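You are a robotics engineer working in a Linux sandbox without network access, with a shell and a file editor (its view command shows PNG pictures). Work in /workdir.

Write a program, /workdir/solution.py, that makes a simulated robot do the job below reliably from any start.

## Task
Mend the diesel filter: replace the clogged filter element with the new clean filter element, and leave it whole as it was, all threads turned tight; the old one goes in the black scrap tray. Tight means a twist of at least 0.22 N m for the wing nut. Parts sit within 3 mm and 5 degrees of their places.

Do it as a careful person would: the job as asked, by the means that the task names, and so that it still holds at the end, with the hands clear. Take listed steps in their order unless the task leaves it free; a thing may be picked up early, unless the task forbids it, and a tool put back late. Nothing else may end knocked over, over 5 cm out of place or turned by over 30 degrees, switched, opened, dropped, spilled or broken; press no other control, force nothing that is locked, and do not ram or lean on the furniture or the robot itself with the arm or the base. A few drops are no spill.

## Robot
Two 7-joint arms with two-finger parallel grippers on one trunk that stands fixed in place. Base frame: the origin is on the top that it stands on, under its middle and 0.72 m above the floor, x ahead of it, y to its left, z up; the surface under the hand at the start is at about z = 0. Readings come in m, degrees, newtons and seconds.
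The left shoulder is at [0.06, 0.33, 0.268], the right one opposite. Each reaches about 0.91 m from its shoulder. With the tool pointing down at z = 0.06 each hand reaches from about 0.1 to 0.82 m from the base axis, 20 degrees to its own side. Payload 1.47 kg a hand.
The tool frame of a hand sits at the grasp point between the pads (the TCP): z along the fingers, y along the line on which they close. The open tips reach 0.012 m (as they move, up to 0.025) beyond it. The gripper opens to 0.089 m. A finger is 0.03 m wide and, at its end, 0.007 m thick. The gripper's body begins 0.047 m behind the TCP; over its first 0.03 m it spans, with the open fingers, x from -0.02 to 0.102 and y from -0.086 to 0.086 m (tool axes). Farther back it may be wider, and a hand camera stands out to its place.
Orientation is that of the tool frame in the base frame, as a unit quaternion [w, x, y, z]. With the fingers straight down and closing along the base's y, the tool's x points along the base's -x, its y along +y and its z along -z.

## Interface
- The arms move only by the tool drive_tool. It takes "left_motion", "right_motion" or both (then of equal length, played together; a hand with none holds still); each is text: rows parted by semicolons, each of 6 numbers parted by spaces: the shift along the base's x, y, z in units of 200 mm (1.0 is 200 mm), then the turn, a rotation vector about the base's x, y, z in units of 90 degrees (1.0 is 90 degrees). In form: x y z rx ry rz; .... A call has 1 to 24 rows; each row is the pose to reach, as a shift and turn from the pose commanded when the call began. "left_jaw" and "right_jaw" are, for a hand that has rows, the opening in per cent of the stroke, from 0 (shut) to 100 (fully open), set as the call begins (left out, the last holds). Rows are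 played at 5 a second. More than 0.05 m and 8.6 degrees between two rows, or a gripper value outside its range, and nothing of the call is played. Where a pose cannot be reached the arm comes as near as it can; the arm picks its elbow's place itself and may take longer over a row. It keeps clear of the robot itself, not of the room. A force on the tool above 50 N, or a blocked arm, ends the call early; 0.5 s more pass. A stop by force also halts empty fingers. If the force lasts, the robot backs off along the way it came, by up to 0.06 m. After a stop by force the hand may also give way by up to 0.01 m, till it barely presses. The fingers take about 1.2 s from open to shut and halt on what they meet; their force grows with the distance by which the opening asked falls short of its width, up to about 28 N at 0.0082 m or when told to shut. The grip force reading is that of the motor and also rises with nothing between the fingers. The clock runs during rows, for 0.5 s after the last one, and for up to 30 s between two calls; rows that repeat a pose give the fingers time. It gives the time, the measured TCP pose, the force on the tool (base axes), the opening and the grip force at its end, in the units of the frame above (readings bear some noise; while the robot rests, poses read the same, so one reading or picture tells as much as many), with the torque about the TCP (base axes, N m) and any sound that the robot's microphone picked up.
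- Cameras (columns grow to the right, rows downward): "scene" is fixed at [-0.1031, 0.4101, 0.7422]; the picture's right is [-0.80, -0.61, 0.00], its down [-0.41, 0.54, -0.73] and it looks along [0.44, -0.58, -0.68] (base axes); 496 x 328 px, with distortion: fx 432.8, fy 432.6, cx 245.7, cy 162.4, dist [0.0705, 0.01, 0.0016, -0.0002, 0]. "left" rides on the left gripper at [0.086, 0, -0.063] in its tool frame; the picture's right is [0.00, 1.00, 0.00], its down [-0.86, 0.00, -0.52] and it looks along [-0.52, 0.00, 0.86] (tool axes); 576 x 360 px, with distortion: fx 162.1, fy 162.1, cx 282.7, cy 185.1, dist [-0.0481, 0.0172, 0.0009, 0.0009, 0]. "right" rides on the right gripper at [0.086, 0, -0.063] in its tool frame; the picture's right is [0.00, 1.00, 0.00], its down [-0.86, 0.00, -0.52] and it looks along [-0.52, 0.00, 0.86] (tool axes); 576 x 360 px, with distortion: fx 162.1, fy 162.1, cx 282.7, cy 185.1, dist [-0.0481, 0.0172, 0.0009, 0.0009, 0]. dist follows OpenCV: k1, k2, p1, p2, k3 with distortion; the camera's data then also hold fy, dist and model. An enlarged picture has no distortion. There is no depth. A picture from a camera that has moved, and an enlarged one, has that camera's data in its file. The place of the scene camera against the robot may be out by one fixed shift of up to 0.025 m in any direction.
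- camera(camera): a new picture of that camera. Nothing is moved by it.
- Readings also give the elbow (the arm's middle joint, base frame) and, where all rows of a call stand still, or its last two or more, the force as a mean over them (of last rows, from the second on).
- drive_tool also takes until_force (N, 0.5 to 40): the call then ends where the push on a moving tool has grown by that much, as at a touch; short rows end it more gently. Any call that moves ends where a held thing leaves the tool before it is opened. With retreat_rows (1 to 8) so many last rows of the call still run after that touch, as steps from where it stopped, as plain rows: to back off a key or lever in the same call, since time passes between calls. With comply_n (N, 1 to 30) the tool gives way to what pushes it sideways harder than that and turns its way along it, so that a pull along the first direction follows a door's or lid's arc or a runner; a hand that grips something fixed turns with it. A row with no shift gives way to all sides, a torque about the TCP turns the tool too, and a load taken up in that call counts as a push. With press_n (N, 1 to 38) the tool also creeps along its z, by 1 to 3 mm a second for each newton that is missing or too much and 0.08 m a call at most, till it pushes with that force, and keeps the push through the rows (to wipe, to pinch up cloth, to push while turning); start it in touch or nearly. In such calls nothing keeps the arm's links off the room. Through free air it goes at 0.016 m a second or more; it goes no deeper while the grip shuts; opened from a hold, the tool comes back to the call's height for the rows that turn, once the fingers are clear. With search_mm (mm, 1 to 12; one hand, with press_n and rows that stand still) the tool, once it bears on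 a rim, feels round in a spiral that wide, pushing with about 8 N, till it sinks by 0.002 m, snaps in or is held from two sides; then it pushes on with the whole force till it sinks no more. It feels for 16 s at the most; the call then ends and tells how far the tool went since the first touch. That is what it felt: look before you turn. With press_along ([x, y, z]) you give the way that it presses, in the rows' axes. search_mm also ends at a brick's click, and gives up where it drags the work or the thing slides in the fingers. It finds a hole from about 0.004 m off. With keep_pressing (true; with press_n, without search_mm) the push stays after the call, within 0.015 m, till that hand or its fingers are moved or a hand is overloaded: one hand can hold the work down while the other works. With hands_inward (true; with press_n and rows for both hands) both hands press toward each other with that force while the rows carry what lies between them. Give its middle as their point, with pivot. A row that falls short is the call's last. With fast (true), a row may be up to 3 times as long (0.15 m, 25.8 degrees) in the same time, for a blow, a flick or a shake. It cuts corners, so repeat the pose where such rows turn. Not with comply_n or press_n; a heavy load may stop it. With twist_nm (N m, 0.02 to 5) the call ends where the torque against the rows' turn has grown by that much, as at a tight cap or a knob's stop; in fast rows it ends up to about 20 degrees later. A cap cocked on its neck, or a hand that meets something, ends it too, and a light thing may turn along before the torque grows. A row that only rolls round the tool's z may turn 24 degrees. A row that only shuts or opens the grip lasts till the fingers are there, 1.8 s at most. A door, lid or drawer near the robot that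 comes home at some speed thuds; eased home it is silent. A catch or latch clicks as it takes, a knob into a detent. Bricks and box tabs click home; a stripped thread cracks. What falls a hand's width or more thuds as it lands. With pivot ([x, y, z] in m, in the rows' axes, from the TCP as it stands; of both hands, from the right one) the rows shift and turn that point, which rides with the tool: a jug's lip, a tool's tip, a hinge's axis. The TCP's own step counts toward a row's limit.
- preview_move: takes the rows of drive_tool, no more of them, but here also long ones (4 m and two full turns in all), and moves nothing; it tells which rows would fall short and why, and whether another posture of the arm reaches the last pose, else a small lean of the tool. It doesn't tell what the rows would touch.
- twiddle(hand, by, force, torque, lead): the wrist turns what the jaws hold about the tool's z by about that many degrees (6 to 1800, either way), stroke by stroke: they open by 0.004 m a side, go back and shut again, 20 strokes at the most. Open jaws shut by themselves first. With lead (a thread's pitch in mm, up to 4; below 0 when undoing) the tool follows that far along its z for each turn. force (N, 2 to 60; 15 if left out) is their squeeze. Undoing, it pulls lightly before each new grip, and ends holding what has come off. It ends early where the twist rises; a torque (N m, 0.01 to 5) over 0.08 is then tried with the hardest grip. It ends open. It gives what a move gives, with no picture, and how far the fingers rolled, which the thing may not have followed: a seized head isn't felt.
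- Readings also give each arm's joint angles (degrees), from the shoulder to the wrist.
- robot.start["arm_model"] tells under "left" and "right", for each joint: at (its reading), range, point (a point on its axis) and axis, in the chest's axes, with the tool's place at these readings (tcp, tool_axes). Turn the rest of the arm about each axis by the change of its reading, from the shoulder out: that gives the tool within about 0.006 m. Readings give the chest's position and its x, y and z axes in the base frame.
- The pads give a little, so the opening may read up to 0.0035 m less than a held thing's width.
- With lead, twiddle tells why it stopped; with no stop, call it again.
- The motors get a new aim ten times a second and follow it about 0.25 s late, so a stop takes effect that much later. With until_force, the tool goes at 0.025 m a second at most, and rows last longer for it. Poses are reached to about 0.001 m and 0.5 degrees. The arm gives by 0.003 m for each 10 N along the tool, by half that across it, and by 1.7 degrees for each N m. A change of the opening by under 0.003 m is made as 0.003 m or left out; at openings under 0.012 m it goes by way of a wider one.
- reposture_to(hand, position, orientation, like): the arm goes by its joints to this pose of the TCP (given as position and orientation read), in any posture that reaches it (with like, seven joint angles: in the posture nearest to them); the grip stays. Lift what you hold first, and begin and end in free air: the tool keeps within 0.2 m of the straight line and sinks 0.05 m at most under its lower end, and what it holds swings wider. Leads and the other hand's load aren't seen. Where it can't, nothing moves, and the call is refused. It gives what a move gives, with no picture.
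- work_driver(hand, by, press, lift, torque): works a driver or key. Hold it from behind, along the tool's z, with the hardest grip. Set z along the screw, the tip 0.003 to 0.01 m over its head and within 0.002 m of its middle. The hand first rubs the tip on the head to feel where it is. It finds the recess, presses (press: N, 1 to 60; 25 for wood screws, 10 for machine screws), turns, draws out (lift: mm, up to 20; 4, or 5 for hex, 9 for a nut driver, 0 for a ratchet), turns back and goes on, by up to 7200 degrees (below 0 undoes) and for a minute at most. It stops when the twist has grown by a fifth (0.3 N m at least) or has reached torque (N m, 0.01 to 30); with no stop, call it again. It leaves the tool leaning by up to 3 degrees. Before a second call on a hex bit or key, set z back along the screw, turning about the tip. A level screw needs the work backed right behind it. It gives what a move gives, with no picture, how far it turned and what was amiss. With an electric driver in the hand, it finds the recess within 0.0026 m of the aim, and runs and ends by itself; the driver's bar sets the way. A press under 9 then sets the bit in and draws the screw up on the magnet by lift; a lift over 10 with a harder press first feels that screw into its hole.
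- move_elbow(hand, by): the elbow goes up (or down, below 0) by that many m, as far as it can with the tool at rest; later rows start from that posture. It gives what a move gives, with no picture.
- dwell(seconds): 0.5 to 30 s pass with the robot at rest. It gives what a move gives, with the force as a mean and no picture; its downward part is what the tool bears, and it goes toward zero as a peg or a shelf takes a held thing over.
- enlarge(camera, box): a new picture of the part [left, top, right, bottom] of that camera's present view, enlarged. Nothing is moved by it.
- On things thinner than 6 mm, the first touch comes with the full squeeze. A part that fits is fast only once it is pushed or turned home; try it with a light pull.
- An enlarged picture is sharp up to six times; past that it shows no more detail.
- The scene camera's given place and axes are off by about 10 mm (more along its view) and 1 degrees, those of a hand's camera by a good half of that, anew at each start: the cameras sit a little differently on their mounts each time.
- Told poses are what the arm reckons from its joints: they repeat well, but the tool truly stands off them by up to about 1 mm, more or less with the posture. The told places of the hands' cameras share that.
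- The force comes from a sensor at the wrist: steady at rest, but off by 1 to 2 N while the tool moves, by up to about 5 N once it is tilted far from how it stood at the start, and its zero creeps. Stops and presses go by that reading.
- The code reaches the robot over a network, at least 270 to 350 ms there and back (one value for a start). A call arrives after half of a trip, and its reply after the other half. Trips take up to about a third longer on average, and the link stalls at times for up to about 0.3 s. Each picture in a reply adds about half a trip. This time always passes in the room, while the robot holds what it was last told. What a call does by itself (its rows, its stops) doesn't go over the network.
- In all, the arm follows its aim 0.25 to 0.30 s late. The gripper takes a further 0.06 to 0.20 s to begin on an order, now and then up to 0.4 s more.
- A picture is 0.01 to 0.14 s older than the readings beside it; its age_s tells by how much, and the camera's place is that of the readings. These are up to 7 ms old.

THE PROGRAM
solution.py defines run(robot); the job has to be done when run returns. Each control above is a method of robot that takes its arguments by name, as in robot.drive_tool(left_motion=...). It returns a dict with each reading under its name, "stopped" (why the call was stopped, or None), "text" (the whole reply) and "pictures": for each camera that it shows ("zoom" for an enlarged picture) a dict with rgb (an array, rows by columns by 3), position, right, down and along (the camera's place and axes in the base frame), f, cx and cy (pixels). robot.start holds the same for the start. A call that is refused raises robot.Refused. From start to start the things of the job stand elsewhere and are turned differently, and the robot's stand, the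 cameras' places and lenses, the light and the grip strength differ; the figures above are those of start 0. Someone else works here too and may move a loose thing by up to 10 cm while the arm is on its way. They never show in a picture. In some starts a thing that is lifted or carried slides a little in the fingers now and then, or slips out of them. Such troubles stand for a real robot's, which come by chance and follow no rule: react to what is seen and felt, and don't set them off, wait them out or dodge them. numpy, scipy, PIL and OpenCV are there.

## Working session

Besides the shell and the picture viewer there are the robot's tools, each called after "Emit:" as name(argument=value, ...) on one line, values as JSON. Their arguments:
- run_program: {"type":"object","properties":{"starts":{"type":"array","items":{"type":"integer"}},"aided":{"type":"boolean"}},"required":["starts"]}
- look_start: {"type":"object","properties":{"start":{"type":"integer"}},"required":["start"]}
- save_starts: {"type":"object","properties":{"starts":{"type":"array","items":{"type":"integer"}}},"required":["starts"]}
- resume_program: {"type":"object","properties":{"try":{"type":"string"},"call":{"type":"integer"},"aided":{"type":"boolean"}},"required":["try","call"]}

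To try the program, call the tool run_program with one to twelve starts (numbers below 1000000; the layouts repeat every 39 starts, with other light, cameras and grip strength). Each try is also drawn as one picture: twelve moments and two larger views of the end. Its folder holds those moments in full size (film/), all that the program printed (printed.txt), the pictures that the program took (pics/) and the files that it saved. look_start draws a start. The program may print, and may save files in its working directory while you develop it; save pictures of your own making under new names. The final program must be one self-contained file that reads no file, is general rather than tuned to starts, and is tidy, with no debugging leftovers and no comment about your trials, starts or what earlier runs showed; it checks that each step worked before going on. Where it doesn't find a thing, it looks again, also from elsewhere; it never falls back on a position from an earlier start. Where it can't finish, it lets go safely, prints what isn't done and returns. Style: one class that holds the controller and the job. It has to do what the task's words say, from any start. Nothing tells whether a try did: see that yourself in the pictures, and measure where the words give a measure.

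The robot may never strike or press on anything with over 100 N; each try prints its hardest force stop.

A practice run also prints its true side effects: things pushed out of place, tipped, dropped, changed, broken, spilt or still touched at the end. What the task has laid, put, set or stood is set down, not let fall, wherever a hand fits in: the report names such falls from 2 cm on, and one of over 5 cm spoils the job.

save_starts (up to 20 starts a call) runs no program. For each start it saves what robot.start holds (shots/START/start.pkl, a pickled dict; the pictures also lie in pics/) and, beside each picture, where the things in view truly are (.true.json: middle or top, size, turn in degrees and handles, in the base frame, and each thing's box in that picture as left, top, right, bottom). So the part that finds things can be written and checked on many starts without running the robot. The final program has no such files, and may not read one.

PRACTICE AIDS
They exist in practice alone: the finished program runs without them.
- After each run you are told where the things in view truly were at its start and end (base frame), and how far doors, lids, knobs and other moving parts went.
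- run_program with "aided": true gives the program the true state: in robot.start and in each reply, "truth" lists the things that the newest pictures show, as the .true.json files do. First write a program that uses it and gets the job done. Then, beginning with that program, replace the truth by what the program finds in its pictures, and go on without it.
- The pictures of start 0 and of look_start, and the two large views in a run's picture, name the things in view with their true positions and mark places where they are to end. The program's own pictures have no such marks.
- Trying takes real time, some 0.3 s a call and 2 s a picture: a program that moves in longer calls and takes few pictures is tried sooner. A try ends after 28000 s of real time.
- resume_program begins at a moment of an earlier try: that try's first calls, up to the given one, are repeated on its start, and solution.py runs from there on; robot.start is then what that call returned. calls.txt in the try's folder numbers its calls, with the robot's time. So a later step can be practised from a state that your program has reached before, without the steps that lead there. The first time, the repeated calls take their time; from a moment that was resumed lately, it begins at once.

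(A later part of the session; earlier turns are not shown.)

```bash
cd /workdir && sed -n 1,420p src/c_job.py
```

```text
# ---------------------------------------------------------------- the robot at its job

class Mechanic:
    """Works with one arm at a time, the other folded away. A step that fails raises RuntimeError and is tried again."""

    def __init__(self, robot):
        self.robot = robot
        self.readings = dict(robot.start)
        self.lenses = {}                # the first view of each hand's camera, to aim enlargements with
        for self.hand in SIDES:
            picture = robot.start["pictures"][self.hand]
            self.lenses[self.hand] = make_view(picture, self.tcp, self.tool, self.gap, told_mount(picture, self.tcp, self.tool))
        self.mounts = {}                # each camera's true mount, once it is measured
        self.walls = np.zeros((0, 3))
        self.bare = np.zeros(MAP.shape[:2], bool)
        self.tall = []                  # posts that stand for whatever else is on the bench
        self.snags = {hand: [] for hand in SIDES}       # stances beyond which an arm has not got
        self.found = {}                 # the poses of the things that are not in the hand
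        self.stack = ["old", "cup", "lid", "nut"]
        self.scrapped = False           # whether the clogged element has been set down in the tray
        self.load = None                # what the hand holds: its name, and its pose in the tool's frame

    # ------------------------------------------------------------ readings

    def call(self, control, **arguments):
        try:
            reply = getattr(self.robot, control)(**arguments)
        except self.robot.Refused as refusal:
            raise RuntimeError(f"{control} was refused: {refusal}") from refusal
        self.readings.update(reply)
        return reply

    def reading(self, name):
        return np.array(self.readings[f"{self.hand}_{name}"])

    @property
    def tcp(self):
        return self.reading("position")

    @property
    def tool(self):
        return Rotation.from_quat(np.roll(self.reading("orientation"), -1)).as_matrix()

    @property
    def gap(self):
        return float(self.reading("finger_gap"))

    @property
    def stance(self):
        """The present stance; its yaw runs on beyond half a turn as the wrist's joint does."""
        tool = self.tool
        yaw = yaw_at(self.hand, self.tcp, SIDES[self.hand] * self.reading("joint angles")[6])
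        yaw += wrap(heading(tool[:, 1]) - 90 - yaw)
        return np.r_[self.tcp, yaw, np.degrees(np.arctan2(tool[2, 0], -tool[2, 2]))]

    @property
    def held(self):
        """The pose of the load in the base frame."""
        return make_pose(self.tcp + self.tool @ self.load.place, self.tool @ self.load.axes)

    def twist(self):
        """The torque with which the nut holds back against tightening, as a mean of several readings."""
        return np.mean([self.call("dwell", seconds=0.5)[f"{self.hand}_torque"][2] for _ in range(5)])

    # ------------------------------------------------------------ moving

    def drive(self, rows, gap=None, **options):
        """Play rows of shifts and turns; True if the touch or twist that was asked for has ended them."""
        options[f"{self.hand}_motion"] = "; ".join(" ".join(f"{x:.5f}" for x in row / ROW_UNITS) for row in rows)
        if gap is not None:
            options[f"{self.hand}_jaw"] = 100 * min(float(gap) / STROKE, 1)
        reply = self.call("drive_tool", **options)
        stopped = reply["stopped"] or ""
        if "left the tool" in stopped or (self.load and self.gap < 0.002):
            self.load = None
            raise RuntimeError("the part has slipped from the fingers")
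        if any("out of reach" in key for key in reply) or (stopped and "asked" not in stopped):
            self.snags[self.hand].append(self.stance)
            raise RuntimeError(stopped or "the arm could not follow its way")
        return bool(stopped)

    def set_jaws(self, gap):
        self.drive(np.zeros((2, 6)), gap)

    def follow(self, stances, step=0.035, gap=None, **options):
        """Move through one or more stances; True if a touch has ended the move."""
        stances = spaced(np.vstack([self.stance, stances]), step)
        for part in np.array_split(stances, 1 + (len(stances) - 1) // 22):
            turns = Rotation.from_matrix(tool_axes(part) @ self.tool.T).as_rotvec(degrees=True)
            rows = np.c_[part[:, :3] - self.tcp, turns]
            if self.drive([*rows, rows[-1]], gap, **options):
                return True
        return False

    def feel(self, stance, force=3, step=0.003):
        """Move slowly toward a stance; True if something is touched on the way."""
        return self.follow(stance, step, until_force=force)

    def settle(self, stance):
        for _ in range(3):
            if np.linalg.norm(self.tcp - stance[:3]) > 0.0006:
                self.follow(stance)

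    def raise_elbow(self):
        """Bring the arm back into one upright plane if its elbow has drifted aside; near a wall, do so early."""
        elbow = self.reading("elbow")
        to_wall = np.min(self.walls[:, 2] - self.walls[:, :2] @ elbow[:2], initial=1)
        if np.linalg.norm(elbow - arm_balls(self.hand, self.stance[None])[0, 6, :3]) > (0.06 if to_wall > 0.22 else 0.03):
            self.call("move_elbow", hand=self.hand, by=0.3)

    def spin(self, angle, step, rise=0, gap=None, **options):
        """Turn the tool about the upright by rows of that step; True if a twist has ended the turn."""
        count = int(abs(angle) / step) + 1
        rows = np.linspace(np.zeros(6), (0, 0, rise, 0, 0, angle), count + 1)[1:]
        return self.drive(rows, gap, **options)

    def cruising_height(self):
        hang = np.linalg.norm(points_of(THINGS[self.load.name], self.load), axis=1).max() if self.load else 0
        return CRUISE + max(hang, FINGER_TIPS)

    def swing_to(self, stance):
        """Go to a stance by the joints, ending with the whole arm in one upright plane."""
        orientation = np.roll(Rotation.from_matrix(tool_axes(stance)).as_quat(), 1)
        self.call("reposture_to", hand=self.hand, position=stance[:3].tolist(), orientation=orientation.tolist(),
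                  like=upright_joints(self.hand, stance).tolist())
        if np.linalg.norm(self.tcp - stance[:3]) > 0.02:
            raise RuntimeError(f"the {self.hand} arm has not reached its posture")

    def rise(self, height=0):
        top = self.stance
        top[2] = max(top[2], height, self.cruising_height())
        self.follow(within_reach(self.hand, np.linspace(self.stance, top, 8)), 0.02)
        if points_outward(self.hand, top) or top[4] > 45:
            self.swing_to(np.r_[self.stance[:4], 0])

    def travel(self, goal, gap=None):
        """Go to a stance over the tops of things, by the route that has most room."""
        if points_outward(self.hand, self.stance) or self.stance[4] > 45:
            self.rise()
        if points_outward(self.hand, goal):
            above = np.r_[goal[:2], self.cruising_height(), goal[3:]]
            self.travel(np.r_[above[:4], 0], gap)
            self.swing_to(above)
            self.follow(goal, 0.02)
            return
        start = self.stance
        goal = np.r_[goal[:3], yaw_at(self.hand, goal[:3], roll_at(self.hand, goal)), goal[4]]
        level = max(start[2], goal[2], self.cruising_height())
        heights = (level, level + 0.06, level + 0.12, self.cruising_height())
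        routes = [route(self.hand, start, goal, height, swing) for height in heights for swing in (1, 0, 2)]

        def crowding(legs):
            room = self.clearance(self.hand, np.vstack(legs)[4:-4], max(self.gap, gap or 0), reach=False)
            return np.sum(np.maximum(ROOMY - 0.01 - room, 0) ** 2).round(5)

        legs = [leg for leg in min(routes, key=crowding) if np.any(np.ptp(leg, axis=0) > (0.002, 0.002, 0.002, 1, 1))]
        for leg in legs:
            options = dict(gap=gap) if leg is legs[-1] else {}
            if options and self.clearance(self.hand, leg[-4:], gap or self.gap, reach=False).min() < -0.005:
                options["until_force"] = 10
            if self.follow(leg[1:], **options):
                self.snags[self.hand].append(self.stance)
                raise RuntimeError("the hand has met something on its way")
            self.raise_elbow()
        if gap is not None and abs(self.gap - min(gap, STROKE)) > 0.004:
            self.set_jaws(gap)

    def swing_through(self, stops):
        for stop in stops:
            self.swing_to(polar_stance(self.hand, *stop))

    def use(self, hand):
        """Fold the working arm away and bring out the other, unless it is the one that is wanted."""
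        if hand != self.hand:
            self.travel(polar_stance(self.hand, *FOLDING[0]))
            self.swing_through(FOLDING[1:])
            self.hand = hand
            self.swing_through(FOLDING[-2::-1])

    # ------------------------------------------------------------ room to move

    def clearance(self, hand, stances, gap, ignore=(), reach=True):
        """For each stance, the least gap from the arm and its load to anything that it must not touch."""
        load = []
        if self.load:
            thing = THINGS[self.load.name]
            load = [(*middle_of(thing, self.load), max(thing.radius, thing.height / 2) + 0.005)]
        arm, grip = arm_balls(hand, stances), hand_balls(stances, gap, load)
        balls = np.concatenate([arm[:, 5:], grip], 1)
        other = "left" if hand == "right" else "right"
        rest = polar_stance(other, *FOLDING[-1])[None]
        posts = self.tall + [post for name, pose in self.found.items() if name not in [*ignore, *self.stack]
                             for post in posts_of(THINGS[name], pose)]
        if "filter" in self.found and "filter" not in ignore:
            posts += [(*self.found["filter"].place[:2], part.radius, part.seat + part.height + 0.008)
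                      for part in map(THINGS.get, self.stack)]
        gaps = [gaps_to_posts(balls, np.reshape(posts, (-1, 4))),
                gaps_to_balls(balls, POLE) - 0.01,
                gaps_to_balls(balls, np.vstack([arm_balls(other, rest)[0], hand_balls(rest, STROKE)[0]])) - 0.04,
                gaps_to_balls(np.concatenate([arm[:, -2:], grip], 1), arm[:, :5]) + 0.01,
                (self.walls[:, 2] - balls[..., :2] @ self.walls[:, :2].T - balls[..., 3:]).min((1, 2)),
                (balls[:, :15, 2] - balls[:, :15, 3]).min(1) + 0.01]
        for snag in self.snags[hand]:
            gaps.append(np.linalg.norm(np.c_[stances[:, :2] - snag[:2], 0.001 * wrap(stances[:, 3] - snag[3])], axis=1) - 0.03)
        if reach:
            span = np.linalg.norm(arm_plane(hand, stances)[2], axis=1)
            gaps += [span - SHORTEST_REACH, LONGEST_REACH - span]
        return np.min(gaps, 0)

    def room(self, hand, stances, gap, ignore=()):
        """For each stance, the room there and on the way down to it; far below 0 where it strains the wrist."""
        on_the_way = [shifted(stances, 0.15 * UP)]
        if stances[:, 4].any():
            on_the_way += [drawn_back(stances, 0.055), shifted(stances, 0.18 * UP) * (1, 1, 1, 1, 0)]
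        rooms = [self.clearance(hand, shifted(stances, lift * UP), gap, ignore) for lift in (0, 0.04)]
        rooms += [self.clearance(hand, above, gap, ignore, reach=False) for above in on_the_way]
        return np.minimum(np.min(rooms, 0), ROOMY) - strains_wrist(hand, stances)

    def easiest(self, hand, stances, gap, ignore=(), costs=0):
        """The stance with most room, and that room; the costs and the roll of the wrist count against a stance."""
        rooms = self.room(hand, stances, gap, ignore)
        index = np.argmax(rooms - costs - 5e-5 * abs(roll_at(hand, stances)))
        best = stances[index]
        return np.r_[best[:3], yaw_at(hand, best[:3], roll_at(hand, best)), best[4]], rooms[index]

    def best_hold(self, hand, name, ignore=()):
        """The best way to take a part, with its stance and merit. One that merely moves the part is the last choice."""
        choices = holds(THINGS[name], self.found[name])
        for index, hold in enumerate(choices):
            hold.stance, room = self.easiest(hand, hold.stances, hold.width + 0.025, [name, *ignore])
            hold.index, hold.merit = index, min(room, room / 10) - 0.004 if hold.purpose == "moving" else room
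            if hold.merit > 0:
                return hold
        return max(choices, key=lambda hold: hold.merit)

    def stroke_middle(self, hand):
        """The roll round which the hand has most room to wind the nut, and that room."""
        place = self.found["filter"].place + (THINGS["nut"].seat + THINGS["nut"].grip) * UP
        rolls = np.arange(-LARGEST_ROLL, LARGEST_ROLL + 1, 15)
        room = self.clearance(hand, stances_at(place, yaw_at(hand, place, rolls)), NUT_GAP, ["filter"])
        rooms = {middle: min(room[abs(rolls - middle) <= 120].min(), ROOMY) for middle in (0, 15, -15, 30, -30)}
        return max(rooms.items(), key=lambda item: item[1])

    def stud_stances(self, name):
        place = self.found["filter"].place + (THINGS[name].seat + THINGS[name].grip) * UP
        return stances_at(place, range(0, 360, 10))

    def tray_stances(self, tcp_height):
        tray = self.found["tray"]
        offsets = np.array([(x, y, 0) for x in (0, -0.02, 0.02) for y in (0, -0.02, 0.02)])
        return stances_at(tray.place + offsets @ tray.axes.T + tcp_height * UP, range(0, 360, 15))

    def room_at_tray(self, hand, name):
        return self.easiest(hand, self.tray_stances(THINGS[name].grip), THINGS[name].width + 0.02, ["tray"])[1]

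    def room_at_stud(self, hand, name):
        room = self.easiest(hand, self.stud_stances(name), THINGS[name].width + 0.02, ["filter"])[1]
        return min(room, self.stroke_middle(hand)[1]) if name == "nut" else room

    def has_room(self, room_at, name):
        """Whether the working hand has room for a part at a place, or nearly as much as the other hand."""
        return room_at(self.hand, name) >= min(0, max(room_at(hand, name) for hand in SIDES) - KEEP_HAND)

    def choose_hand(self, name, room_at=None):
        """Take the hand with most room to fetch a part and bring it to a place; the working one has the preference."""

        def merit(hand):
            room = self.room_at_stud(hand, name) if name in self.stack else self.best_hold(hand, name).merit
            return min(room, max(room_at(hand, name), -0.02) if room_at else ROOMY) + KEEP_HAND * (hand == self.hand)

        self.use(max(SIDES, key=merit))
        if self.hand not in self.mounts:
            self.calibrate_camera()

    def free_spots(self, tilt):
        """Points on the bare bench with room round them, the best first. A hand that tilts outward needs far ones."""
        normals = self.walls[:, :2].T
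        near_side = np.min([shoulder[:2] @ normals for shoulder in SHOULDERS.values()], 0)
        reach = np.linalg.norm((MAP - SHOULDERS[self.hand])[..., :2], axis=-1)
        usable = (MAP[..., :2] @ normals > near_side + 0.07).all(-1) & (MAP[..., 0] > 0.13) & (reach > 0.23) & (reach < 0.57 + 0.001 * max(tilt, 0))
        points = MAP[usable]
        room = 0.01 * cv2.distanceTransform(self.bare.astype(np.uint8), cv2.DIST_L2, 5)[usable] + 0.02
        for name, pose in self.found.items():
            x, y, radius, _ = posts_of(THINGS[name], pose)[0]
            room = np.minimum(room, np.hypot(points[:, 0] - x, points[:, 1] - y) - radius)
        merits = np.minimum(room, 0.1) - 0.1 * np.linalg.norm(points - self.found["filter"].place, axis=1)
        merits -= 2 * np.maximum(0.23 + 0.004 * tilt - reach[usable], 0)
        order = np.argsort(-merits)
        spots = spread_out(points[order][room[order] > 0.06], 0.035, 30 if tilt else 12)
        if not spots:
            raise RuntimeError("there is no free spot on the bench")
        return np.array(spots)

    # ------------------------------------------------------------ looking

    def look(self, point=None, size=0):
        """A view from the working hand: the whole of it, or enlarged to a field of that size round a point."""
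        if point is None:
            picture = self.call("camera", camera=self.hand)["pictures"][self.hand]
        else:
            lens = self.lenses[self.hand]
            point = lens.tcp + lens.tool @ ((point - self.tcp) @ self.tool)
            share = np.clip(size * lens.picture["f"] / max((point - lens.eye) @ lens.axes[2], 0.02) / lens.size[1], 0.17, 1)
            corner = np.clip(project(lens, point) - share * lens.size / 2, 0, (1 - share) * lens.size)
            box = np.r_[corner, corner + share * lens.size].round().astype(int).tolist()
            picture = self.call("enlarge", camera=self.hand, box=box)["pictures"]["zoom"]
        return make_view(picture, self.tcp, self.tool, self.gap, self.mounts.get(self.hand, self.lenses[self.hand].mount))

    def fit(self, view, name, poses, reach):
        """The pose in which the view shows a thing at rest, near one of the given poses; None if it does not."""
        body = filter_body(self.stack) if name == "filter" else THINGS[name].body
        fit = locate(view, body, poses, reach, (0.02, 0.02, 0, 0, 0, 6))
        if name not in ("filter", "tray"):
            propped = refine(view, body, fit.place, fit.axes, (0.005, 0.005, 0.005, 4, 4, 4), (6, 4, 3, 2))
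            if propped.score > fit.score + 0.1 and abs(bottom_of(THINGS[name], propped) - bottom_of(THINGS[name], fit)) < 0.009:
                fit = propped
        return fit if self.convincing(view, name, fit) else None

    def convincing(self, view, name, fit, least=0.35):
        return fit.score > least and (name == "filter" or colour_share(view, THINGS[name], fit) > 0.3)

    def fits_at_rest(self, view, name, point, reach):
        """The fits for each way in which a thing can rest near a point: on the bench, the tray or the filter's plate."""
        floors = [THINGS[under].floor for under in ("tray", "filter")
                  if under in self.found and under != name and lies_over(point, THINGS[under], self.found[under])]
        point = np.r_[point[:2], max(floors, default=0)]
        return [self.fit(view, name, resting_poses(THINGS[name], point, tilt), reach) for tilt in THINGS[name].tilts]

    def recognise(self, view, name):
        """Look closely at whatever may be the thing in a whole view, and note the best fit."""
        thing, fits = THINGS[name], [self.found.pop(name, None)]
        points = patches(view, thing, self.found, MAP[~self.bare])
        if name in HIDING_PLACES:
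            under, places = HIDING_PLACES[name]
            points += list(self.found[under].place + places @ self.found[under].axes.T)
        for point in points:
            close = self.look(point, 2 * max(thing.radius, thing.height / 2) + 0.08)
            fits += self.fits_at_rest(close, name, point, 0.05 if thing.radius > 0.025 else 0.025)
            if any(fit and fit.score > 0.55 for fit in fits):
                break
        if any(fits):
            self.found[name] = max(filter(None, fits), key=lambda fit: fit.score)

    def search(self, *names, least_views=0):
        """Look over the bench from one place after another until the things are found for sure."""
        names = [name for name in names if name not in self.found]
        for count, place in enumerate(LOOKOUTS):
            missing = [name for name in names if name not in self.found or self.found[name].score < SURE]
            if not missing and count >= least_views:
                return
            stance = within_reach(self.hand, stances_at(place, [180]))
            if self.clearance(self.hand, stance, self.gap, reach=False)[0] > 0.02:
                self.travel(stance[0])
                view = self.look()
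                self.bare |= bare_bench(view, MAP)
                for name in missing:
                    self.recognise(view, name)
        for name in names:
            if name not in self.found:
                raise RuntimeError(f"the {THINGS[name].label} is not to be seen")

    def survey(self):
        """Find the things of the job, and take whatever else hides the bench for an obstacle."""
        self.search("filter", "new", "tray", least_views=3)
        hidden = ~self.bare & (MAP[..., :2] @ self.walls[:, :2].T < self.walls[:, 2] - 0.03).all(-1) & (MAP[..., 0] > 0.2)
        for name, pose in self.found.items():
            hidden &= np.linalg.norm(MAP - pose.place, axis=-1) > THINGS[name].radius + 0.03
        hidden = cv2.morphologyEx(hidden.astype(np.uint8), cv2.MORPH_OPEN, square(7))
        inner = cv2.erode(hidden, square(3))[::2, ::2] > 0
        self.tall = [(x, y, 0.02, TALL) for x, y, _ in MAP[::2, ::2][inner] if np.hypot(x, y) < 0.7]

    def see_again(self, name):
        """Measure a thing that is in view afresh, and return the view. Fails where it is no longer there."""
        thing, pose = THINGS[name], self.found.pop(name)
        if name == "filter":
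            view = self.look(pose.place + 0.11 * UP, 0.11)
        else:
            view = self.look(middle_of(thing, pose), 2 * max(thing.radius, thing.height / 2) + 0.035)
        fits = [] if name in ("filter", "tray") else self.fits_at_rest(view, name, middle_of(thing, pose), 0.02)
        if not fits or not is_upright(pose):
            fits.append(self.fit(view, name, [(pose.place, turn(UP, angle) @ pose.axes) for angle in (0, -8, 8)], 0.02))
        if not any(fits):
            raise RuntimeError(f"the {thing.label} is not where it was")
        self.found[name] = max(filter(None, fits), key=lambda fit: fit.score)
        return view

    def on_stud(self, view, name):
        """The pose in which the view shows a part on the stud, at its seat or caught above it; None if it does not."""
        thing, stud = THINGS[name], self.found["filter"]
        poses = [(stud.place + thing.seat * UP, turn(UP, yaw) @ stud.axes) for yaw in range(0, 180 if thing.blocks else 1, 4)]
        fit = locate(view, thing.body, poses, 0, (0, 0, 0.005, 0, 0, 6), np.arange(0, 0.012, 0.001))
        if self.convincing(view, name, fit, 0.3):
            return fit
        fit = locate(view, thing.body, poses[::3], 0.004, (0.003, 0.003, 0.005, 4, 4, 6), np.arange(0, 0.04, 0.002))
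        return fit if self.convincing(view, name, fit) else None

    def calibrate_camera(self):
        """Measure how the working hand's camera sits on its mount, from several views of the filter."""
        stud, views = self.found["filter"], []
        middle = self.stroke_middle(self.hand)[0]
        for back, aside, height, roll in CALIBRATION:
            stance = stances_at(stud.place + height * UP, [yaw_at(self.hand, stud.place, middle + roll)])[0]
            stance = within_reach(self.hand, shifted(stance, -tool_axes(stance) @ (back, aside, 0))[None])
            if self.clearance(self.hand, stance, NUT_GAP, ["filter"], reach=False)[0] > 0.005:
                self.travel(stance[0], NUT_GAP)
                views.append(self.look(stud.place + 0.1 * UP, 0.15))
        if len(views) < 3:
            raise RuntimeError("there is no room to look at the filter")
        del self.found["filter"]
        mount, fit = calibrate(views, filter_body(self.stack), stud.place, stud.axes)
        if fit.score < 0.35:
            raise RuntimeError("the views of the filter do not agree")
        self.mounts[self.hand], self.found["filter"] = mount, fit

    def see_load(self, may_have_slid=True):
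        """Measure how the upright load sits in the fingers."""
        thing, pose = THINGS[self.load.name], self.held
        view = self.look(middle_of(thing, pose), max(2 * thing.radius, thing.height) + 0.015)
        if may_have_slid:
            fit = locate(view, thing.body, [(pose.place, pose.axes)], 0, (0, 0, 0.005, 0, 0, 0), np.arange(-0.014, 0.005, 0.001))
```

```bash
cd /workdir && sed -n 420,810p src/c_job.py
```

```text
            fit = locate(view, thing.body, [(pose.place, pose.axes)], 0, (0, 0, 0.005, 0, 0, 0), np.arange(-0.014, 0.005, 0.001))
            if abs(fit.place[2] - pose.place[2]) > 0.0012:
                pose = fit
        poses = [(pose.place, turn(UP, angle) @ pose.axes) for angle in (range(-28, 29, 4) if thing.blocks else (0,))]
        fit = locate(view, thing.body, poses, 0.003, (0.003, 0.003, 0, 0, 0, 6))
        if self.convincing(view, self.load.name, fit):
            self.load.place, self.load.axes = (fit.place - self.tcp) @ self.tool, self.tool.T @ fit.axes

    # ------------------------------------------------------------ handling parts

    def carrying(self, points, yaws):
        """The stances that bring the load over each point, with its lowest part at the point's height."""
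        stances = stances_at(points, yaws, self.load.release)
        axes = tool_axes(stances)
        lowest = (points_of(THINGS[self.load.name], self.load) @ axes[0, 2]).min()
        centre = self.load.place if self.load.purpose == "fitting" else middle_of(THINGS[self.load.name], self.load)
        stances[:, :3] -= np.c_[(axes @ centre)[:, :2], np.full(len(stances), lowest)]
        return stances

    def hover(self, stance):
        """Bring the laden hand over a stance, a little back from it so that the camera sees what lies below."""
        back = -STAND_OFF * tool_axes(stance)[:, 0] * (1, 1, 0)
        options = np.array([shifted(stance, share * back + (self.cruising_height() - stance[2]) * UP) for share in (1, 0)])
        self.travel(options[int(self.clearance(self.hand, options, self.gap, ["filter"], reach=False)[0] < 0.01)])

    def shut_on(self, width, slack=0.005):
        self.set_jaws(0)
        if not width - slack < self.gap < width + 0.005:
            raise RuntimeError("the fingers have missed their hold")

    def take_over(self, name, pose, release=0, purpose="fitting"):
        """Note that the fingers hold a part that lay in that pose."""
        self.load = SimpleNamespace(name=name, place=(pose.place - self.tcp) @ self.tool, axes=self.tool.T @ pose.axes,
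                                    release=release, purpose=purpose)
        self.found.pop(name, None)
        if name in self.stack:
            self.stack.remove(name)
        if purpose == "fitting":
            self.see_load(may_have_slid=False)

    def let_go(self):
        """Open the fingers and return the pose in which the load is left."""
        pose, self.load = self.held, None
        self.set_jaws(self.gap + 0.02)
        return pose

    def grip_at(self, stance, width, slack=0.005):
        self.follow(drawn_back(stance, 0.035))
        if self.feel(stance):
            raise RuntimeError("the open fingers have met something")
        self.settle(stance)
        self.shut_on(width, slack)

    def go_over_stud(self, name):
        gap = NUT_GAP if name == "nut" else THINGS[name].width + 0.02
        stance, _ = self.easiest(self.hand, self.stud_stances(name), gap, ["filter"])
        stance[2] = self.cruising_height()
        self.travel(stance, gap)

    def inspect(self, name):
        """Bring the open hand over the stud, measure the filter afresh and return the pose of its top part."""
        self.go_over_stud(name)
        pose = self.on_stud(self.see_again("filter"), name)
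        if not pose:
            self.stack.remove(name)
            raise RuntimeError(f"the {THINGS[name].label} is not on the stud")
        return pose

    def lift_from_stud(self, name):
        thing, pose = THINGS[name], self.inspect(name)
        if pose.place[2] < thing.seat + 0.002:
            pose.place[2] = thing.seat
        self.grip_at(np.r_[pose.place + thing.grip * UP, self.stance[3], 0], thing.width)
        self.take_over(name, pose)
        if self.feel(shifted(self.stance, 0.015 * UP), 15):
            self.let_go()
            self.stack.append(name)
            raise RuntimeError(f"the {thing.label} does not come off")
        self.rise()

    def pick_up(self, name):
        """Take a part from the bench."""
        thing = THINGS[name]
        for _ in range(3):
            planned, tilt = self.best_hold(self.hand, name), tilt_of(self.found[name])
            if planned.merit < -0.04:
                raise RuntimeError(f"there is no room to take the {thing.label}")
            self.travel(drawn_back(planned.stance, 0.055), planned.width + 0.025)
            self.see_again(name)
            if is_upright(self.found[name]) == (tilt < 15):
                hold = holds(thing, self.found[name])[planned.index]
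                turns = abs(wrap(hold.stances[:, 3:] - planned.stance[3:])).max(1)
                if turns.min() < 20:
                    break
        else:
            raise RuntimeError(f"the views of the {thing.label} do not agree")
        try:
            self.grip_at(hold.stances[turns.argmin()], hold.width, hold.width - 0.003 if hold.purpose == "moving" else 0.005)
        except RuntimeError:
            self.snags[self.hand].append(planned.stance)
            raise
        self.take_over(name, self.found[name], hold.release, hold.purpose)
        self.follow(shifted(self.stance, 0.02 * UP), 0.01)

    def fetch(self, name):
        """Take a part from the bench, first setting a loose neighbour aside if that is in the way."""
        merit = self.best_hold(self.hand, name).merit
        for other in ("nut", "cup", "lid", "new"):
            if merit < -0.004 and other in self.found and self.best_hold(self.hand, name, [other]).merit > merit + 0.004:
                self.pick_up(other)
                self.set_aside()
                break
        self.pick_up(name)

    def set_down(self, stance):
        """Lower the load until it touches down near that stance, let go, draw back and see that it stands there."""
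        name = self.load.name
        self.travel(shifted(stance, 0.09 * UP))
        touched = self.feel(shifted(stance, 0.02 * UP), 6, 0.005) or self.feel(shifted(stance, -0.008 * UP), 2.5)
        if not touched or self.tcp[2] > stance[2] + 0.018:
            self.bare &= np.linalg.norm((MAP - self.held.place)[..., :2], axis=-1) > 0.05
            raise RuntimeError(f"the {THINGS[name].label} does not touch down where it should")
        slid = (self.tcp[2] - stance[2]) * UP
        pose = self.let_go()
        self.found[name] = make_pose(pose.place - slid, pose.axes)
        self.follow(drawn_back(self.stance, 0.055), 0.02)
        self.see_again(name)

    def set_aside(self):
        """Set the load on a free spot. If it will not stand upright there, lay it turned for a hold that rights it."""
        spots = self.free_spots(self.load.release)
        rolls = np.zeros(1) if self.load.release > 10 else np.arange(-LARGEST_ROLL, LARGEST_ROLL + 1, 20)
        stances = np.vstack([self.carrying(spot, yaw_at(self.hand, spot, rolls)) for spot in spots])
        costs = np.repeat(np.linspace(0, 0.006, len(spots)), len(rolls))
        axis = tool_axes(stances) @ self.load.axes[:, 2]
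        if axis[0, 2] < 0.5:
            righting = np.c_[stances[:, :3], heading(axis) + 180, np.full(len(stances), -25)]
            costs += 2e-4 * abs(roll_at(self.hand, righting)) - self.room(self.hand, righting, self.gap + 0.025).clip(-0.1, 0.01)
        self.set_down(self.easiest(self.hand, stances, self.gap + 0.025, costs=costs)[0])

    def set_in_tray(self):
        for again in (False, True):
            tray = self.found["tray"]
            stances = self.tray_stances(0.004)
            stances = self.carrying(stances[::24, :3], stances[:24, 3])
            costs = 0.2 * np.linalg.norm(stances[:, :2] - tray.place[:2], axis=1)
            stance, _ = self.easiest(self.hand, stances, self.gap + 0.02, ["tray"], costs)
            if not again:
                self.hover(stance)
                self.see_again("tray")
        self.set_down(stance)
        self.scrapped = True

    def is_put_away(self, name):
        """Whether a part lies on the bench, or the clogged element in the tray. If that has fallen in, it is set anew."""
        if name not in self.found or name != "old":
            return name in self.found
        middle = middle_of(THINGS[name], self.found[name])
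        inside = lies_over(middle, THINGS["tray"], self.found["tray"]) and middle[2] < 0.05
        return inside and (self.scrapped or self.best_hold(self.hand, name).merit < 0)

    def lower_till_it_rests(self, stance):
        """Feel down toward a stance, and go on past mere rubbing for as long as the load still sinks."""
        self.feel(stance, 4, 0.002)
        for _ in range(4):
            before = self.tcp[2]
            if not self.feel(stance, 7, 0.002):
                raise RuntimeError(f"nothing bears the {THINGS[self.load.name].label} where its seat should be")
            if self.tcp[2] > before - 0.001:
                return

    def slip_on_stud(self):
        """Lower the load over the stud until it rests on its seat, or the nut on the start of the thread."""
        name = self.load.name
        thing, stud = THINGS[name], self.found["filter"]
        seat = THREAD_START if name == "nut" else thing.seat
        if name == "nut":
            yaw = yaw_at(self.hand, stud.place, self.stroke_middle(self.hand)[0] - 90)
        else:
            stances = self.stud_stances(name)
            as_before = self.stance[3] + heading(stud.axes[:, 0]) - heading(self.held.axes[:, 0])
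            stances[:, 3] += as_before
            yaw = self.easiest(self.hand, stances, self.gap + 0.02, ["filter"], abs(wrap(stances[:, 3] - as_before)) * 1e-4)[0][3]
        self.hover(self.carrying(stud.place, [yaw])[0])
        self.see_again("filter")
        self.see_load()
        stud, height = self.found["filter"].place, STUD_TOP + 0.012
        self.follow(self.carrying(stud + CRUISE * UP, [yaw]))
        for offset in FUMBLING:
            self.settle(self.carrying(stud + offset + height * UP, [yaw])[0])
            self.lower_till_it_rests(self.carrying(stud + offset + (seat - 0.006) * UP, [yaw])[0])
            self.see_load()
            if self.held.place[2] < min(seat + 0.012, STUD_TOP - 0.005):
                self.stack.append(name)
                return self.let_go()
            height = self.held.place[2] + 0.003
            self.follow(shifted(self.stance, 0.003 * UP))
        self.rise()
        self.set_aside()
        raise RuntimeError(f"the {thing.label} does not go onto the stud")

    # ------------------------------------------------------------ the wing nut

    def grip_nut(self, roll):
        """Bring the fingers round to the wings, as near to that roll as they allow, and shut them on the hub."""
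        nut, pose = THINGS["nut"], None
        if self.tcp[2] < STUD_TOP + 0.035 and np.linalg.norm((self.tcp - self.found["filter"].place)[:2]) < 0.005:
            self.set_jaws(NUT_GAP)
            self.spin(-180 * np.round((roll - roll_at(self.hand, self.stance)) / 180), 22)
            pose = self.on_stud(self.see_again("filter"), "nut")
        pose = pose or self.inspect("nut")
        yaw = yaw_at(self.hand, pose.place, roll)
        stance = np.r_[pose.place + nut.grip * UP, yaw + wrap(2 * (heading(pose.axes[:, 0]) - yaw)) / 2, 0]
        self.follow(np.r_[stance[:2], self.tcp[2], stance[3:]])
        if self.tcp[2] > stance[2] + 0.005 and self.feel(stance):
            raise RuntimeError("the open fingers have met something")
        self.settle(stance)
        self.shut_on(nut.width)
        return pose

    def wind(self, angle, step, **options):
        """Turn the nut and follow its thread; above 0 undoes it."""
        return self.spin(angle, step, PITCH * angle / 360, **options)

    def pull_at_nut(self):
        """Try the nut with a light pull; True if it has come off the stud."""
        start = self.stance
        self.feel(shifted(start, 0.005 * UP), 5, 0.001)
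        if self.tcp[2] > start[2] + 0.002 and not self.feel(shifted(start, 0.018 * UP), 10, 0.002):
            return True
        self.feel(start, 5, 0.001)
        return False

    def unscrew_nut(self):
        middle = self.stroke_middle(self.hand)[0]
        for _ in range(24):
            pose = self.grip_nut(middle + 30)
            place, axes = (pose.place - self.tcp) @ self.tool, self.tool.T @ pose.axes
            stroke = roll_at(self.hand, self.stance) - middle + 90
            if pose.place[2] < THREAD_START - 0.0025:
                self.wind(stroke, 20)
                continue
            if not self.pull_at_nut():
                self.wind(min(stroke, 180), 7.6, twist_nm=0.2)
                if not self.pull_at_nut():
                    continue
            self.take_over("nut", make_pose(self.tcp + self.tool @ place, self.tool @ axes))
            return self.rise()
        raise RuntimeError("the wing nut does not come off")

    def snug_up(self, last_roll):
        """Tighten by small steps; True once the nut holds back hard enough, False if it needs a new grip."""
        twists = [0]
        while len(twists) < 17 and roll_at(self.hand, self.stance) < last_roll:
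            self.wind(-3.5, 2)
            twists.append(self.twist())
            if twists[-1] > TIGHT or min(twists[-4:]) > FIRM:
                return True
        return False

    def tighten_nut(self):
        self.put_on("nut")
        middle = self.stroke_middle(self.hand)[0]
        for _ in range(24):
            self.grip_nut(middle - 30)
            stroke = max(roll_at(self.hand, self.stance) - middle - 90, -180)
            if self.wind(stroke, 7.6, twist_nm=0.15) and self.snug_up(middle + 120):
                self.set_jaws(NUT_GAP)
                if self.inspect("nut").place[2] < THINGS["nut"].seat + 0.0025:
                    return
                self.unscrew_nut()
                raise RuntimeError("the wing nut came fast before it was down on the lid")
        raise RuntimeError("the wing nut does not come tight")

    # ------------------------------------------------------------ the job

    def track_down(self, name):
        """Find whatever has been lost from sight; a dropped part may have fallen back onto the stud."""
        if self.load and self.load.name != name:
            self.set_aside()
        self.search("filter", *(["tray"] if name == "old" else []))
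        if name not in self.found and name not in self.stack and not self.load:
            self.go_over_stud(name)
            if self.on_stud(self.look(self.found["filter"].place + 0.11 * UP, 0.11), name):
                self.stack.append(name)
            else:
                self.search(name)

    def take_off(self, name):
        """Bring a part from the stud to the bench, or the clogged element to the scrap tray."""
        self.track_down(name)
        for _ in range(4):
            if self.is_put_away(name):
                return
            if not self.load:
                self.choose_hand(name, self.room_at_tray if name == "old" else None)
                if name not in self.stack:
                    self.fetch(name)
                elif name == "nut":
                    self.unscrew_nut()
                else:
                    self.lift_from_stud(name)
            if name == "old" and self.has_room(self.room_at_tray, name):
                self.set_in_tray()
            else:
                self.set_aside()
        raise RuntimeError(f"the {THINGS[name].label} does not come to its place")

    def put_on(self, name):
        """Bring a part from the bench to its seat, standing it up first if it has fallen over."""
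        thing = THINGS[name]
        self.track_down(name)
        for _ in range(7):
            if name in self.stack:
                if self.inspect(name).place[2] < (THREAD_START if name == "nut" else thing.seat) + 0.0025:
                    return
                self.lift_from_stud(name)
            elif not self.load:
                self.choose_hand(name, self.room_at_stud if is_upright(self.found[name]) else None)
                self.fetch(name)
            if self.load.purpose != "fitting" or not self.has_room(self.room_at_stud, name):
                self.set_aside()
            else:
                self.slip_on_stud()
        raise RuntimeError(f"the {thing.label} does not come to its seat")

    def get_ready(self):
        """Find the walls, draw both arms back (first the one that reaches farther across) and fold the left away."""
        for view in self.lenses.values():
            self.bare |= bare_bench(view, MAP)
        self.walls = find_walls(self.bare)
        for self.hand in sorted(SIDES, key=lambda hand: -SIDES[hand] * self.readings[f"{hand}_position"][1]):
            self.rise(FOLDING[0][2])
            self.swing_through(FOLDING[:1])
        self.hand = "left"
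        self.swing_through(FOLDING[1:])
        self.hand = "right"

    def back_off(self):
        """Get clear of the work, with the load if there is one."""
        if not self.load:
            self.set_jaws(min(self.gap + 0.02, STROKE) if self.gap > 0.002 else 0.04)
        self.raise_elbow()
        self.rise()

    def attempt(self, step, *arguments):
        for tries_left in reversed(range(TRIES)):
            try:
                if tries_left < TRIES - 1:
                    self.back_off()
                return step(*arguments)
            except RuntimeError as trouble:
                if not tries_left:
                    raise
                print(f"Trying again: {trouble}.")

    def leave(self):
        """Lay down whatever is still held and take the hand away."""
        try:
            self.back_off()
            if self.load:
                self.attempt(lambda: self.load and self.set_aside())
            self.rise(0.33)
        except RuntimeError as trouble:
            print(f"The hand could not be taken clear: {trouble}.")

    def mend_filter(self):
        steps = [("get ready", self.get_ready), ("survey the bench", self.survey)]
        steps += [(f"take off the {THINGS[name].label}", self.take_off, name) for name in ("nut", "lid", "cup", "old")]
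        steps += [(f"put on the {THINGS[name].label}", self.put_on, name) for name in ("new", "cup", "lid", "nut")]
        steps += [("tighten the wing nut", self.tighten_nut)]
        try:
            while steps:
                self.attempt(*steps[0][1:])
                steps.pop(0)
            print("The filter has its clean element and is tight; the clogged element is in the scrap tray.")
        except RuntimeError as trouble:
            print(f"Giving up: {trouble}. Not done: {', '.join(step[0] for step in steps)}.")
        self.leave()


def run(robot):
    Mechanic(robot).mend_filter()
```

```bash
cd /workdir && ls; ls dev; cat dev/build.py; cat dev/wrap.py; cat dev/ov.py; cat dev/f.sh; cat dev/sum.sh; cat dev/t10.py; cat dev/t13.py
```

```text
dev
pics
runs
shots
solution.py
src
src_v0
src_v1
src_v2
src_v3
start0
aided.py
build.py
bundle.out
bundle.py
db.py
e1.py
e2.py
e3.py
e30.py
e31.py
e32.py
e33.py
e4.py
e5.py
e6.py
e7.py
ed.py
f.sh
h_drop.py
h_elbow.py
h_jam.py
h_layout.py
h_ready.py
h_tips.py
last.sh
layouts.py
lib.py
m.png
mont.py
o
o.txt
ortho.py
ov.py
s.png
scenes0.png
scenes12.png
scenes24.png
scenes36.png
shapes.py
sol.py
sum.sh
t1.py
t10.py
t11.py
t12.py
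t13.py
t14.py
t15.py
t16.py
t2.py
t3.py
t4.py
t5.py
t6.py
t7.py
t8.py
t9.py
v.py
wrap.py
import sys
# usage: build.py final | dev [opt-python] [hooks-file]
parts=[open('/workdir/src/%s.py'%n).read().rstrip('\n')+'\n' for n in('a_head','b_vision','c_job')]
src='\n\n'.join(parts)
open('/workdir/dev/sol.py','w').write(src)
if sys.argv[1]=='dev':
    w=open('/workdir/dev/wrap.py').read()
    if len(sys.argv)>2: w=w.replace('#OPT#','OPT.update(%s)'%sys.argv[2])
    if len(sys.argv)>3: w=w.replace('#HOOKS#',open(sys.argv[3]).read())
    src+=w
compile(src,'solution.py','exec')
open('/workdir/solution.py','w').write(src)


# ======== dev wrapper
import builtins, pickle, traceback, time
np.set_printoptions(precision=1, suppress=True, linewidth=250)
_log=open('log.txt','w')
def print(*a): builtins.print(*a,file=_log,flush=True)
NM={'filter':'filter bowl','tray':'black scrap tray','nut':'wing nut','lid':'filter lid','cup':'brass clamp cup','new':'clean filter element','old':'clogged filter element'}
OPT={}
#OPT#
def mm(v): return str(np.round(np.array(v,float)*1000,1).tolist()).replace(', ',' ')
class Dev(Mechanic):
    def __init__(s,robot):
        super().__init__(robot); s.truth={}; s.db=[]; s.depth=0; s.n=0; s.tag=''; s.take(robot.start); s.dropped=set(); s.wmin=(9,); s.dmax=(0,)
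    def take(s,r):
        for t in r.get('truth') or []: s.truth[t['name']]=t
    def say(s,*a): print('%4.0f #%d'%(s.readings['clock'],s.n),' '*s.depth+' '.join(str(x) for x in a))
    def call(s,control,**k):
        try: r=super().call(control,**k)
        except RuntimeError as e: s.say('REFUSED',control,e); raise
        s.n+=1; s.take(r)
        for key,v in r.items():
            if key in('text','pictures','truth','clock','stopped','arm_model','taken') or key.startswith(('chest','stopped')) or 'times;' in key or 'hardest press' in key or 'stops so far' in key or 'allow a turn' in key: continue
            if key.split('_',1)[-1] in('position','orientation','contact_force','torque','finger_gap','grip_force','joint angles','elbow','mean force'): continue
            if control!='move_elbow': s.say('KEY',key,v)
        if r.get('stopped') and 'asked' not in r['stopped']: s.say('STOP',r['stopped'][:150])
        if len(s.walls) and control!='enlarge':
            e=s.reading('elbow'); w=(s.walls[:,2]-s.walls[:,:2]@e[:2]).min(); dev=np.linalg.norm(e-arm_balls(s.hand,s.stance[None])[0,6,:3])
            if s.readings['clock']>25:
                if w<s.wmin[0]: s.wmin=(round(w,3),s.hand,s.tag,s.n)
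                if dev>s.dmax[0]: s.dmax=(round(dev,3),s.hand,s.tag,s.n)
        if control=='move_elbow': s.say('elbow',s.reading('joint angles'))
        return r
    def state(s): return 'p=%s yaw=%.0f roll=%.0f tilt=%.0f F=%s Tz=%.2f gap=%.1f j3=%.0f'%(mm(s.tcp),s.stance[3],roll_at(s.hand,s.stance),s.stance[4],s.reading('contact_force'),s.reading('torque')[2],s.gap*1000,s.reading('joint angles')[2])
    def err(s,name,pose):
        t=s.truth.get(NM[name])
        if not t or 'centre' not in t: return ''
        return 'err=%s tilt=%s'%(mm(middle_of(THINGS[name],pose)-t['centre']),t['tilt'])
    def look(s,point=None,size=0):
        v=super().look(point,size); v.idx=len(s.db)
        if OPT.get('db',1):
            d={k:x for k,x in v.picture.items() if k!='rgb'}; d.update(tag=s.tag,img=cv2.imencode('.jpg' if OPT.get('jpg') else '.png',v.picture['rgb'])[1],pose=(v.tcp,v.tool),gap=v.gap,truth=dict(s.truth),t=s.readings['clock'],mount=v.mount,stack=list(s.stack),fits=[],hand=s.hand); s.db.append(d)
        return v
    def convincing(s,view,name,fit,least=0.35):
        ok=super().convincing(view,name,fit,least)
        if s.db: s.db[view.idx]['fits'].append((name,fit.place.copy(),fit.axes.copy(),fit.score,ok))
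        s.say('  fit[%d]'%view.idx,name,'ok' if ok else 'NO','s=%.2f c=%.2f'%(fit.score,colour_share(view,THINGS[name],fit)),mm(fit.place),'y%.0f t%.0f'%(heading(fit.axes[:,0]),np.degrees(np.arccos(np.clip(fit.axes[2,2],-1,1)))),s.err(name,fit))
        return ok
    def easiest(s,hand,*a,**k):
        r=super().easiest(hand,*a,**k)
        if s.tag in('set_in_tray','set_aside'): s.say('  easiest',hand,mm(r[0][:3]),'roll %.0f tilt %.0f merit %.0f'%(roll_at(hand,r[0]),r[0][4],r[1]*1000))
        return r
    def best_hold(s,hand,name,ignore=()):
        h=super().best_hold(hand,name,ignore)
        if s.tag=='pick_up': s.say('  hold',h.purpose,mm(h.stance[:3]),'roll %.0f tilt %.0f release %.0f merit %.1f'%(roll_at(hand,h.stance),h.stance[4],h.release,h.merit*1000))
        return h
    def feel(s,stance,force=3,step=0.003):
        r=super().feel(stance,force,step); s.say('  feel',force,'to z %.1f'%(stance[2]*1000),'TOUCH' if r else 'free',s.state()); return r
    def twist(s):
        r=super().twist(); s.say('  twist %.2f'%r,s.state()); return r
    def wind(s,angle,step,**k):
        r=super().wind(angle,step,**k); s.say('  wind %.0f'%angle,r,s.state()); return r
    def shut_on(s,*w):
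        try: super().shut_on(*w)
        finally: s.say('  shut',s.state())
    def see_load(s,**k):
        super().see_load(**k); s.say('  load',mm(s.load.place))
    def choose_hand(s,name,room_at=None):
        s.say('choose',name,{h:(round(1000*s.room_at_stud(h,name)),round(1000*s.room_at_tray(h,name))) for h in SIDES} if 'tray' in s.found else ''); super().choose_hand(name,room_at)
    def calibrate_camera(s):
        super().calibrate_camera(); s.say('  mount',mm(s.mounts[s.hand]-s.lenses[s.hand].mount),'score %.2f'%s.found['filter'].score,s.err('filter',s.found['filter']))
    def swing_to(s,st):
        super().swing_to(st)
        if s.readings['clock']>40 and s.tag!='use': s.say('  swung',s.state(),s.reading('joint angles'))
#HOOKS#
def _trace(name):
    f=getattr(Dev,name)
    def g(s,*a,**k):
        s.say(name,*[x for x in a if isinstance(x,str)]); s.depth+=1; old,s.tag=s.tag,name
        try: return f(s,*a,**k)
        except RuntimeError as e:
            if not getattr(e,'told',0): s.say('FAIL',name,e,s.state()); e.told=1
            raise
        finally: s.depth-=1; s.tag=old
    setattr(Dev,name,g)
for _n in 'get_ready survey use recognise calibrate_camera take_off put_on tighten_nut unscrew_nut lift_from_stud fetch pick_up set_down set_aside set_in_tray slip_on_stud back_off leave'.split(): _trace(_n)
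def run(robot):
    t0=time.time(); d=Dev(robot)
    try: (getattr(d,OPT['main']) if 'main' in OPT else d.mend_filter)()
    except Exception: print(traceback.format_exc())
    print('END real %.0f cpu %.0f'%(time.time()-t0,time.process_time()),'elbow-wall',*d.wmin,'elbow-dev',*d.dmax)
    pickle.dump(d.db,open('db.pkl','wb')); pickle.dump({k:getattr(d,k) for k in('walls','bare','tall','found','mounts')},open('state.pkl','wb'))
import sys,pickle,cv2,numpy as np
sys.path.insert(0,'/workdir/dev')
from sol import *
from mont import mont
def load(d):
    db=pickle.load(open(d+'/db.pkl','rb'))
    for e in db: e['rgb']=cv2.imdecode(e['img'],1)
    return db
def view_of(e): return make_view(e,e['pose'][0],e['pose'][1],e['gap'],e['mount'])
def overlay(e,k=2,label=''):
    v=view_of(e); im=cv2.resize(e['rgb'][...,::-1],None,fx=k,fy=k,interpolation=cv2.INTER_CUBIC)
    for i,(name,place,axes,score,ok) in enumerate(e['fits']):
        body=filter_body(e['stack']) if name=='filter' else THINGS[name].body
        _,px,_=seen_edges(v,body,place,axes)
        for p in px: cv2.circle(im,tuple(np.rint((p+0.5)*k-0.5).astype(int).tolist()),1,[(0,255,255),(255,255,0),(255,0,255)][i%3] if ok else (0,0,255),-1)
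    cv2.putText(im,label+' '+e['tag']+' t=%.0f '%e['t']+' '.join('%s %.2f'%(f[0],f[3]) for f in e['fits']),(5,20),0,0.7,(255,255,255),2)
    return im
if __name__=='__main__':
    ims=[]
    for a in sys.argv[1:]:
        d,idx=a.split(':'); db=load('/workdir/runs/'+d)
        ims+=[overlay(db[int(i)],label=i) for i in idx.split(',')]
    mont(ims,'/workdir/dev/m.png',2 if len(ims)<=4 else 3,900 if len(ims)<=4 else 640)
# f.sh run start t0 t1 [exclude] [width]
awk -v a=$3 -v b=$4 '$1+0>=a && $1+0<=b' /workdir/runs/$1_start$2/log.txt | grep -vE "${5:- NO }" | sed -E 's/#[0-9]+ +//; s/; the commanded.*measured one//; s/\(the readings are from after the stop\)//' | cut -c1-${6:-190}
# summary of a batch: sum.sh 016
for d in /workdir/runs/$1_*; do echo "== $(basename $d)"; grep -E "FAIL|STOP|KEY|REFUSED|POSTURE| NO |Giving|Trying|Traceback|Error|END|The filter|could not|twist" $d/log.txt | grep -vE "recognise|${2:-zzzz}" | cut -c1-${3:-200}; done
import sys,json,pickle; sys.path.insert(0,'/workdir/dev')
from sol import *
np.set_printoptions(precision=3,suppress=True,linewidth=200)
class R:
    Refused=Exception
def mech(s):
    th={}
    for c in ('scene','left','right'):
        for t in json.load(open(f'/workdir/shots/{s}/pics/000_{c}.true.json'))['things']: th[t['name']]=t
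    r=R(); r.start=pickle.load(open(f'/workdir/shots/{s}/start.pkl','rb'))
    m=Mechanic(r)
    for v in m.lenses.values(): m.bare|=bare_bench(v,MAP)
    m.walls=find_walls(m.bare)
    for k,n in (('filter','filter bowl'),('new','clean filter element'),('tray','black scrap tray')):
        if n in th: m.found[k]=make_pose(np.r_[th[n]['centre'][:2],0],turn(UP,th[n]['yaw']))
    return m,th
if __name__=='__main__':
  for s in range(39):
    m,th=mech(s)
    out='%2d new %s'%(s,m.found['new'].place[:2] if 'new' in m.found else None)
    for h in SIDES:
        out+=' | '+h[0]
        if 'filter' in m.found: out+=' stud %3.0f nut %3.0f'%(1000*m.easiest(h,m.stud_stances('new'),0.073,['filter'])[1],1000*m.stroke_middle(h)[1])
        if 'tray' in m.found: out+=' tray %4.0f'%(1000*m.room_at_tray(h))
        if 'new' in m.found:
            st,w=grasps(THINGS['new'],m.found['new']); b,me=m.easiest(h,st,w+0.025,['new']); b0,me0=m.easiest(h,st[:36],w+0.025,['new'])
            out+=' new0 %4.0f new %4.0f roll %4.0f tilt %3.0f'%(me0*1000,me*1000,roll_at(h,b),b[4])
    print(out)
import sys,pickle; sys.path.insert(0,'/workdir/dev')
from t10 import *
np.set_printoptions(precision=1,suppress=True,linewidth=200)
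m,th=mech(0)
for name in ('nut','cup','lid','new','old'):
    t=THINGS[name]
    for tilt in t.tilts:
        p=make_pose(*resting_poses(t,np.array([0.4,-0.1,0]),tilt)[1 if name=='nut' and tilt==90 else 0]); m.found[name]=p
        h=m.best_hold('right',name); b=h.stance
        m.hand='right'; m.load=SimpleNamespace(name=name,place=(p.place-b[:3])@tool_axes(b),axes=tool_axes(b).T@p.axes,release=h.release,purpose=h.purpose)
        m.bare|=np.linalg.norm(MAP-(0.4,0,0),axis=-1)<0.3; del m.found[name]
        m.set_down=lambda s: print('   -> set down',s[:3]*1000,'roll %.0f tilt %.0f'%(roll_at('right',s),s[4]),'part tilt %.0f'%tilt_of(make_pose(0,tool_axes(s)@m.load.axes)))
        print(name,tilt,h.purpose,b*(1000,1000,1000,1,1),'roll %.0f merit %.0f'%(roll_at('right',b),h.merit*1000),end='')
        m.set_aside(); m.load=None
```

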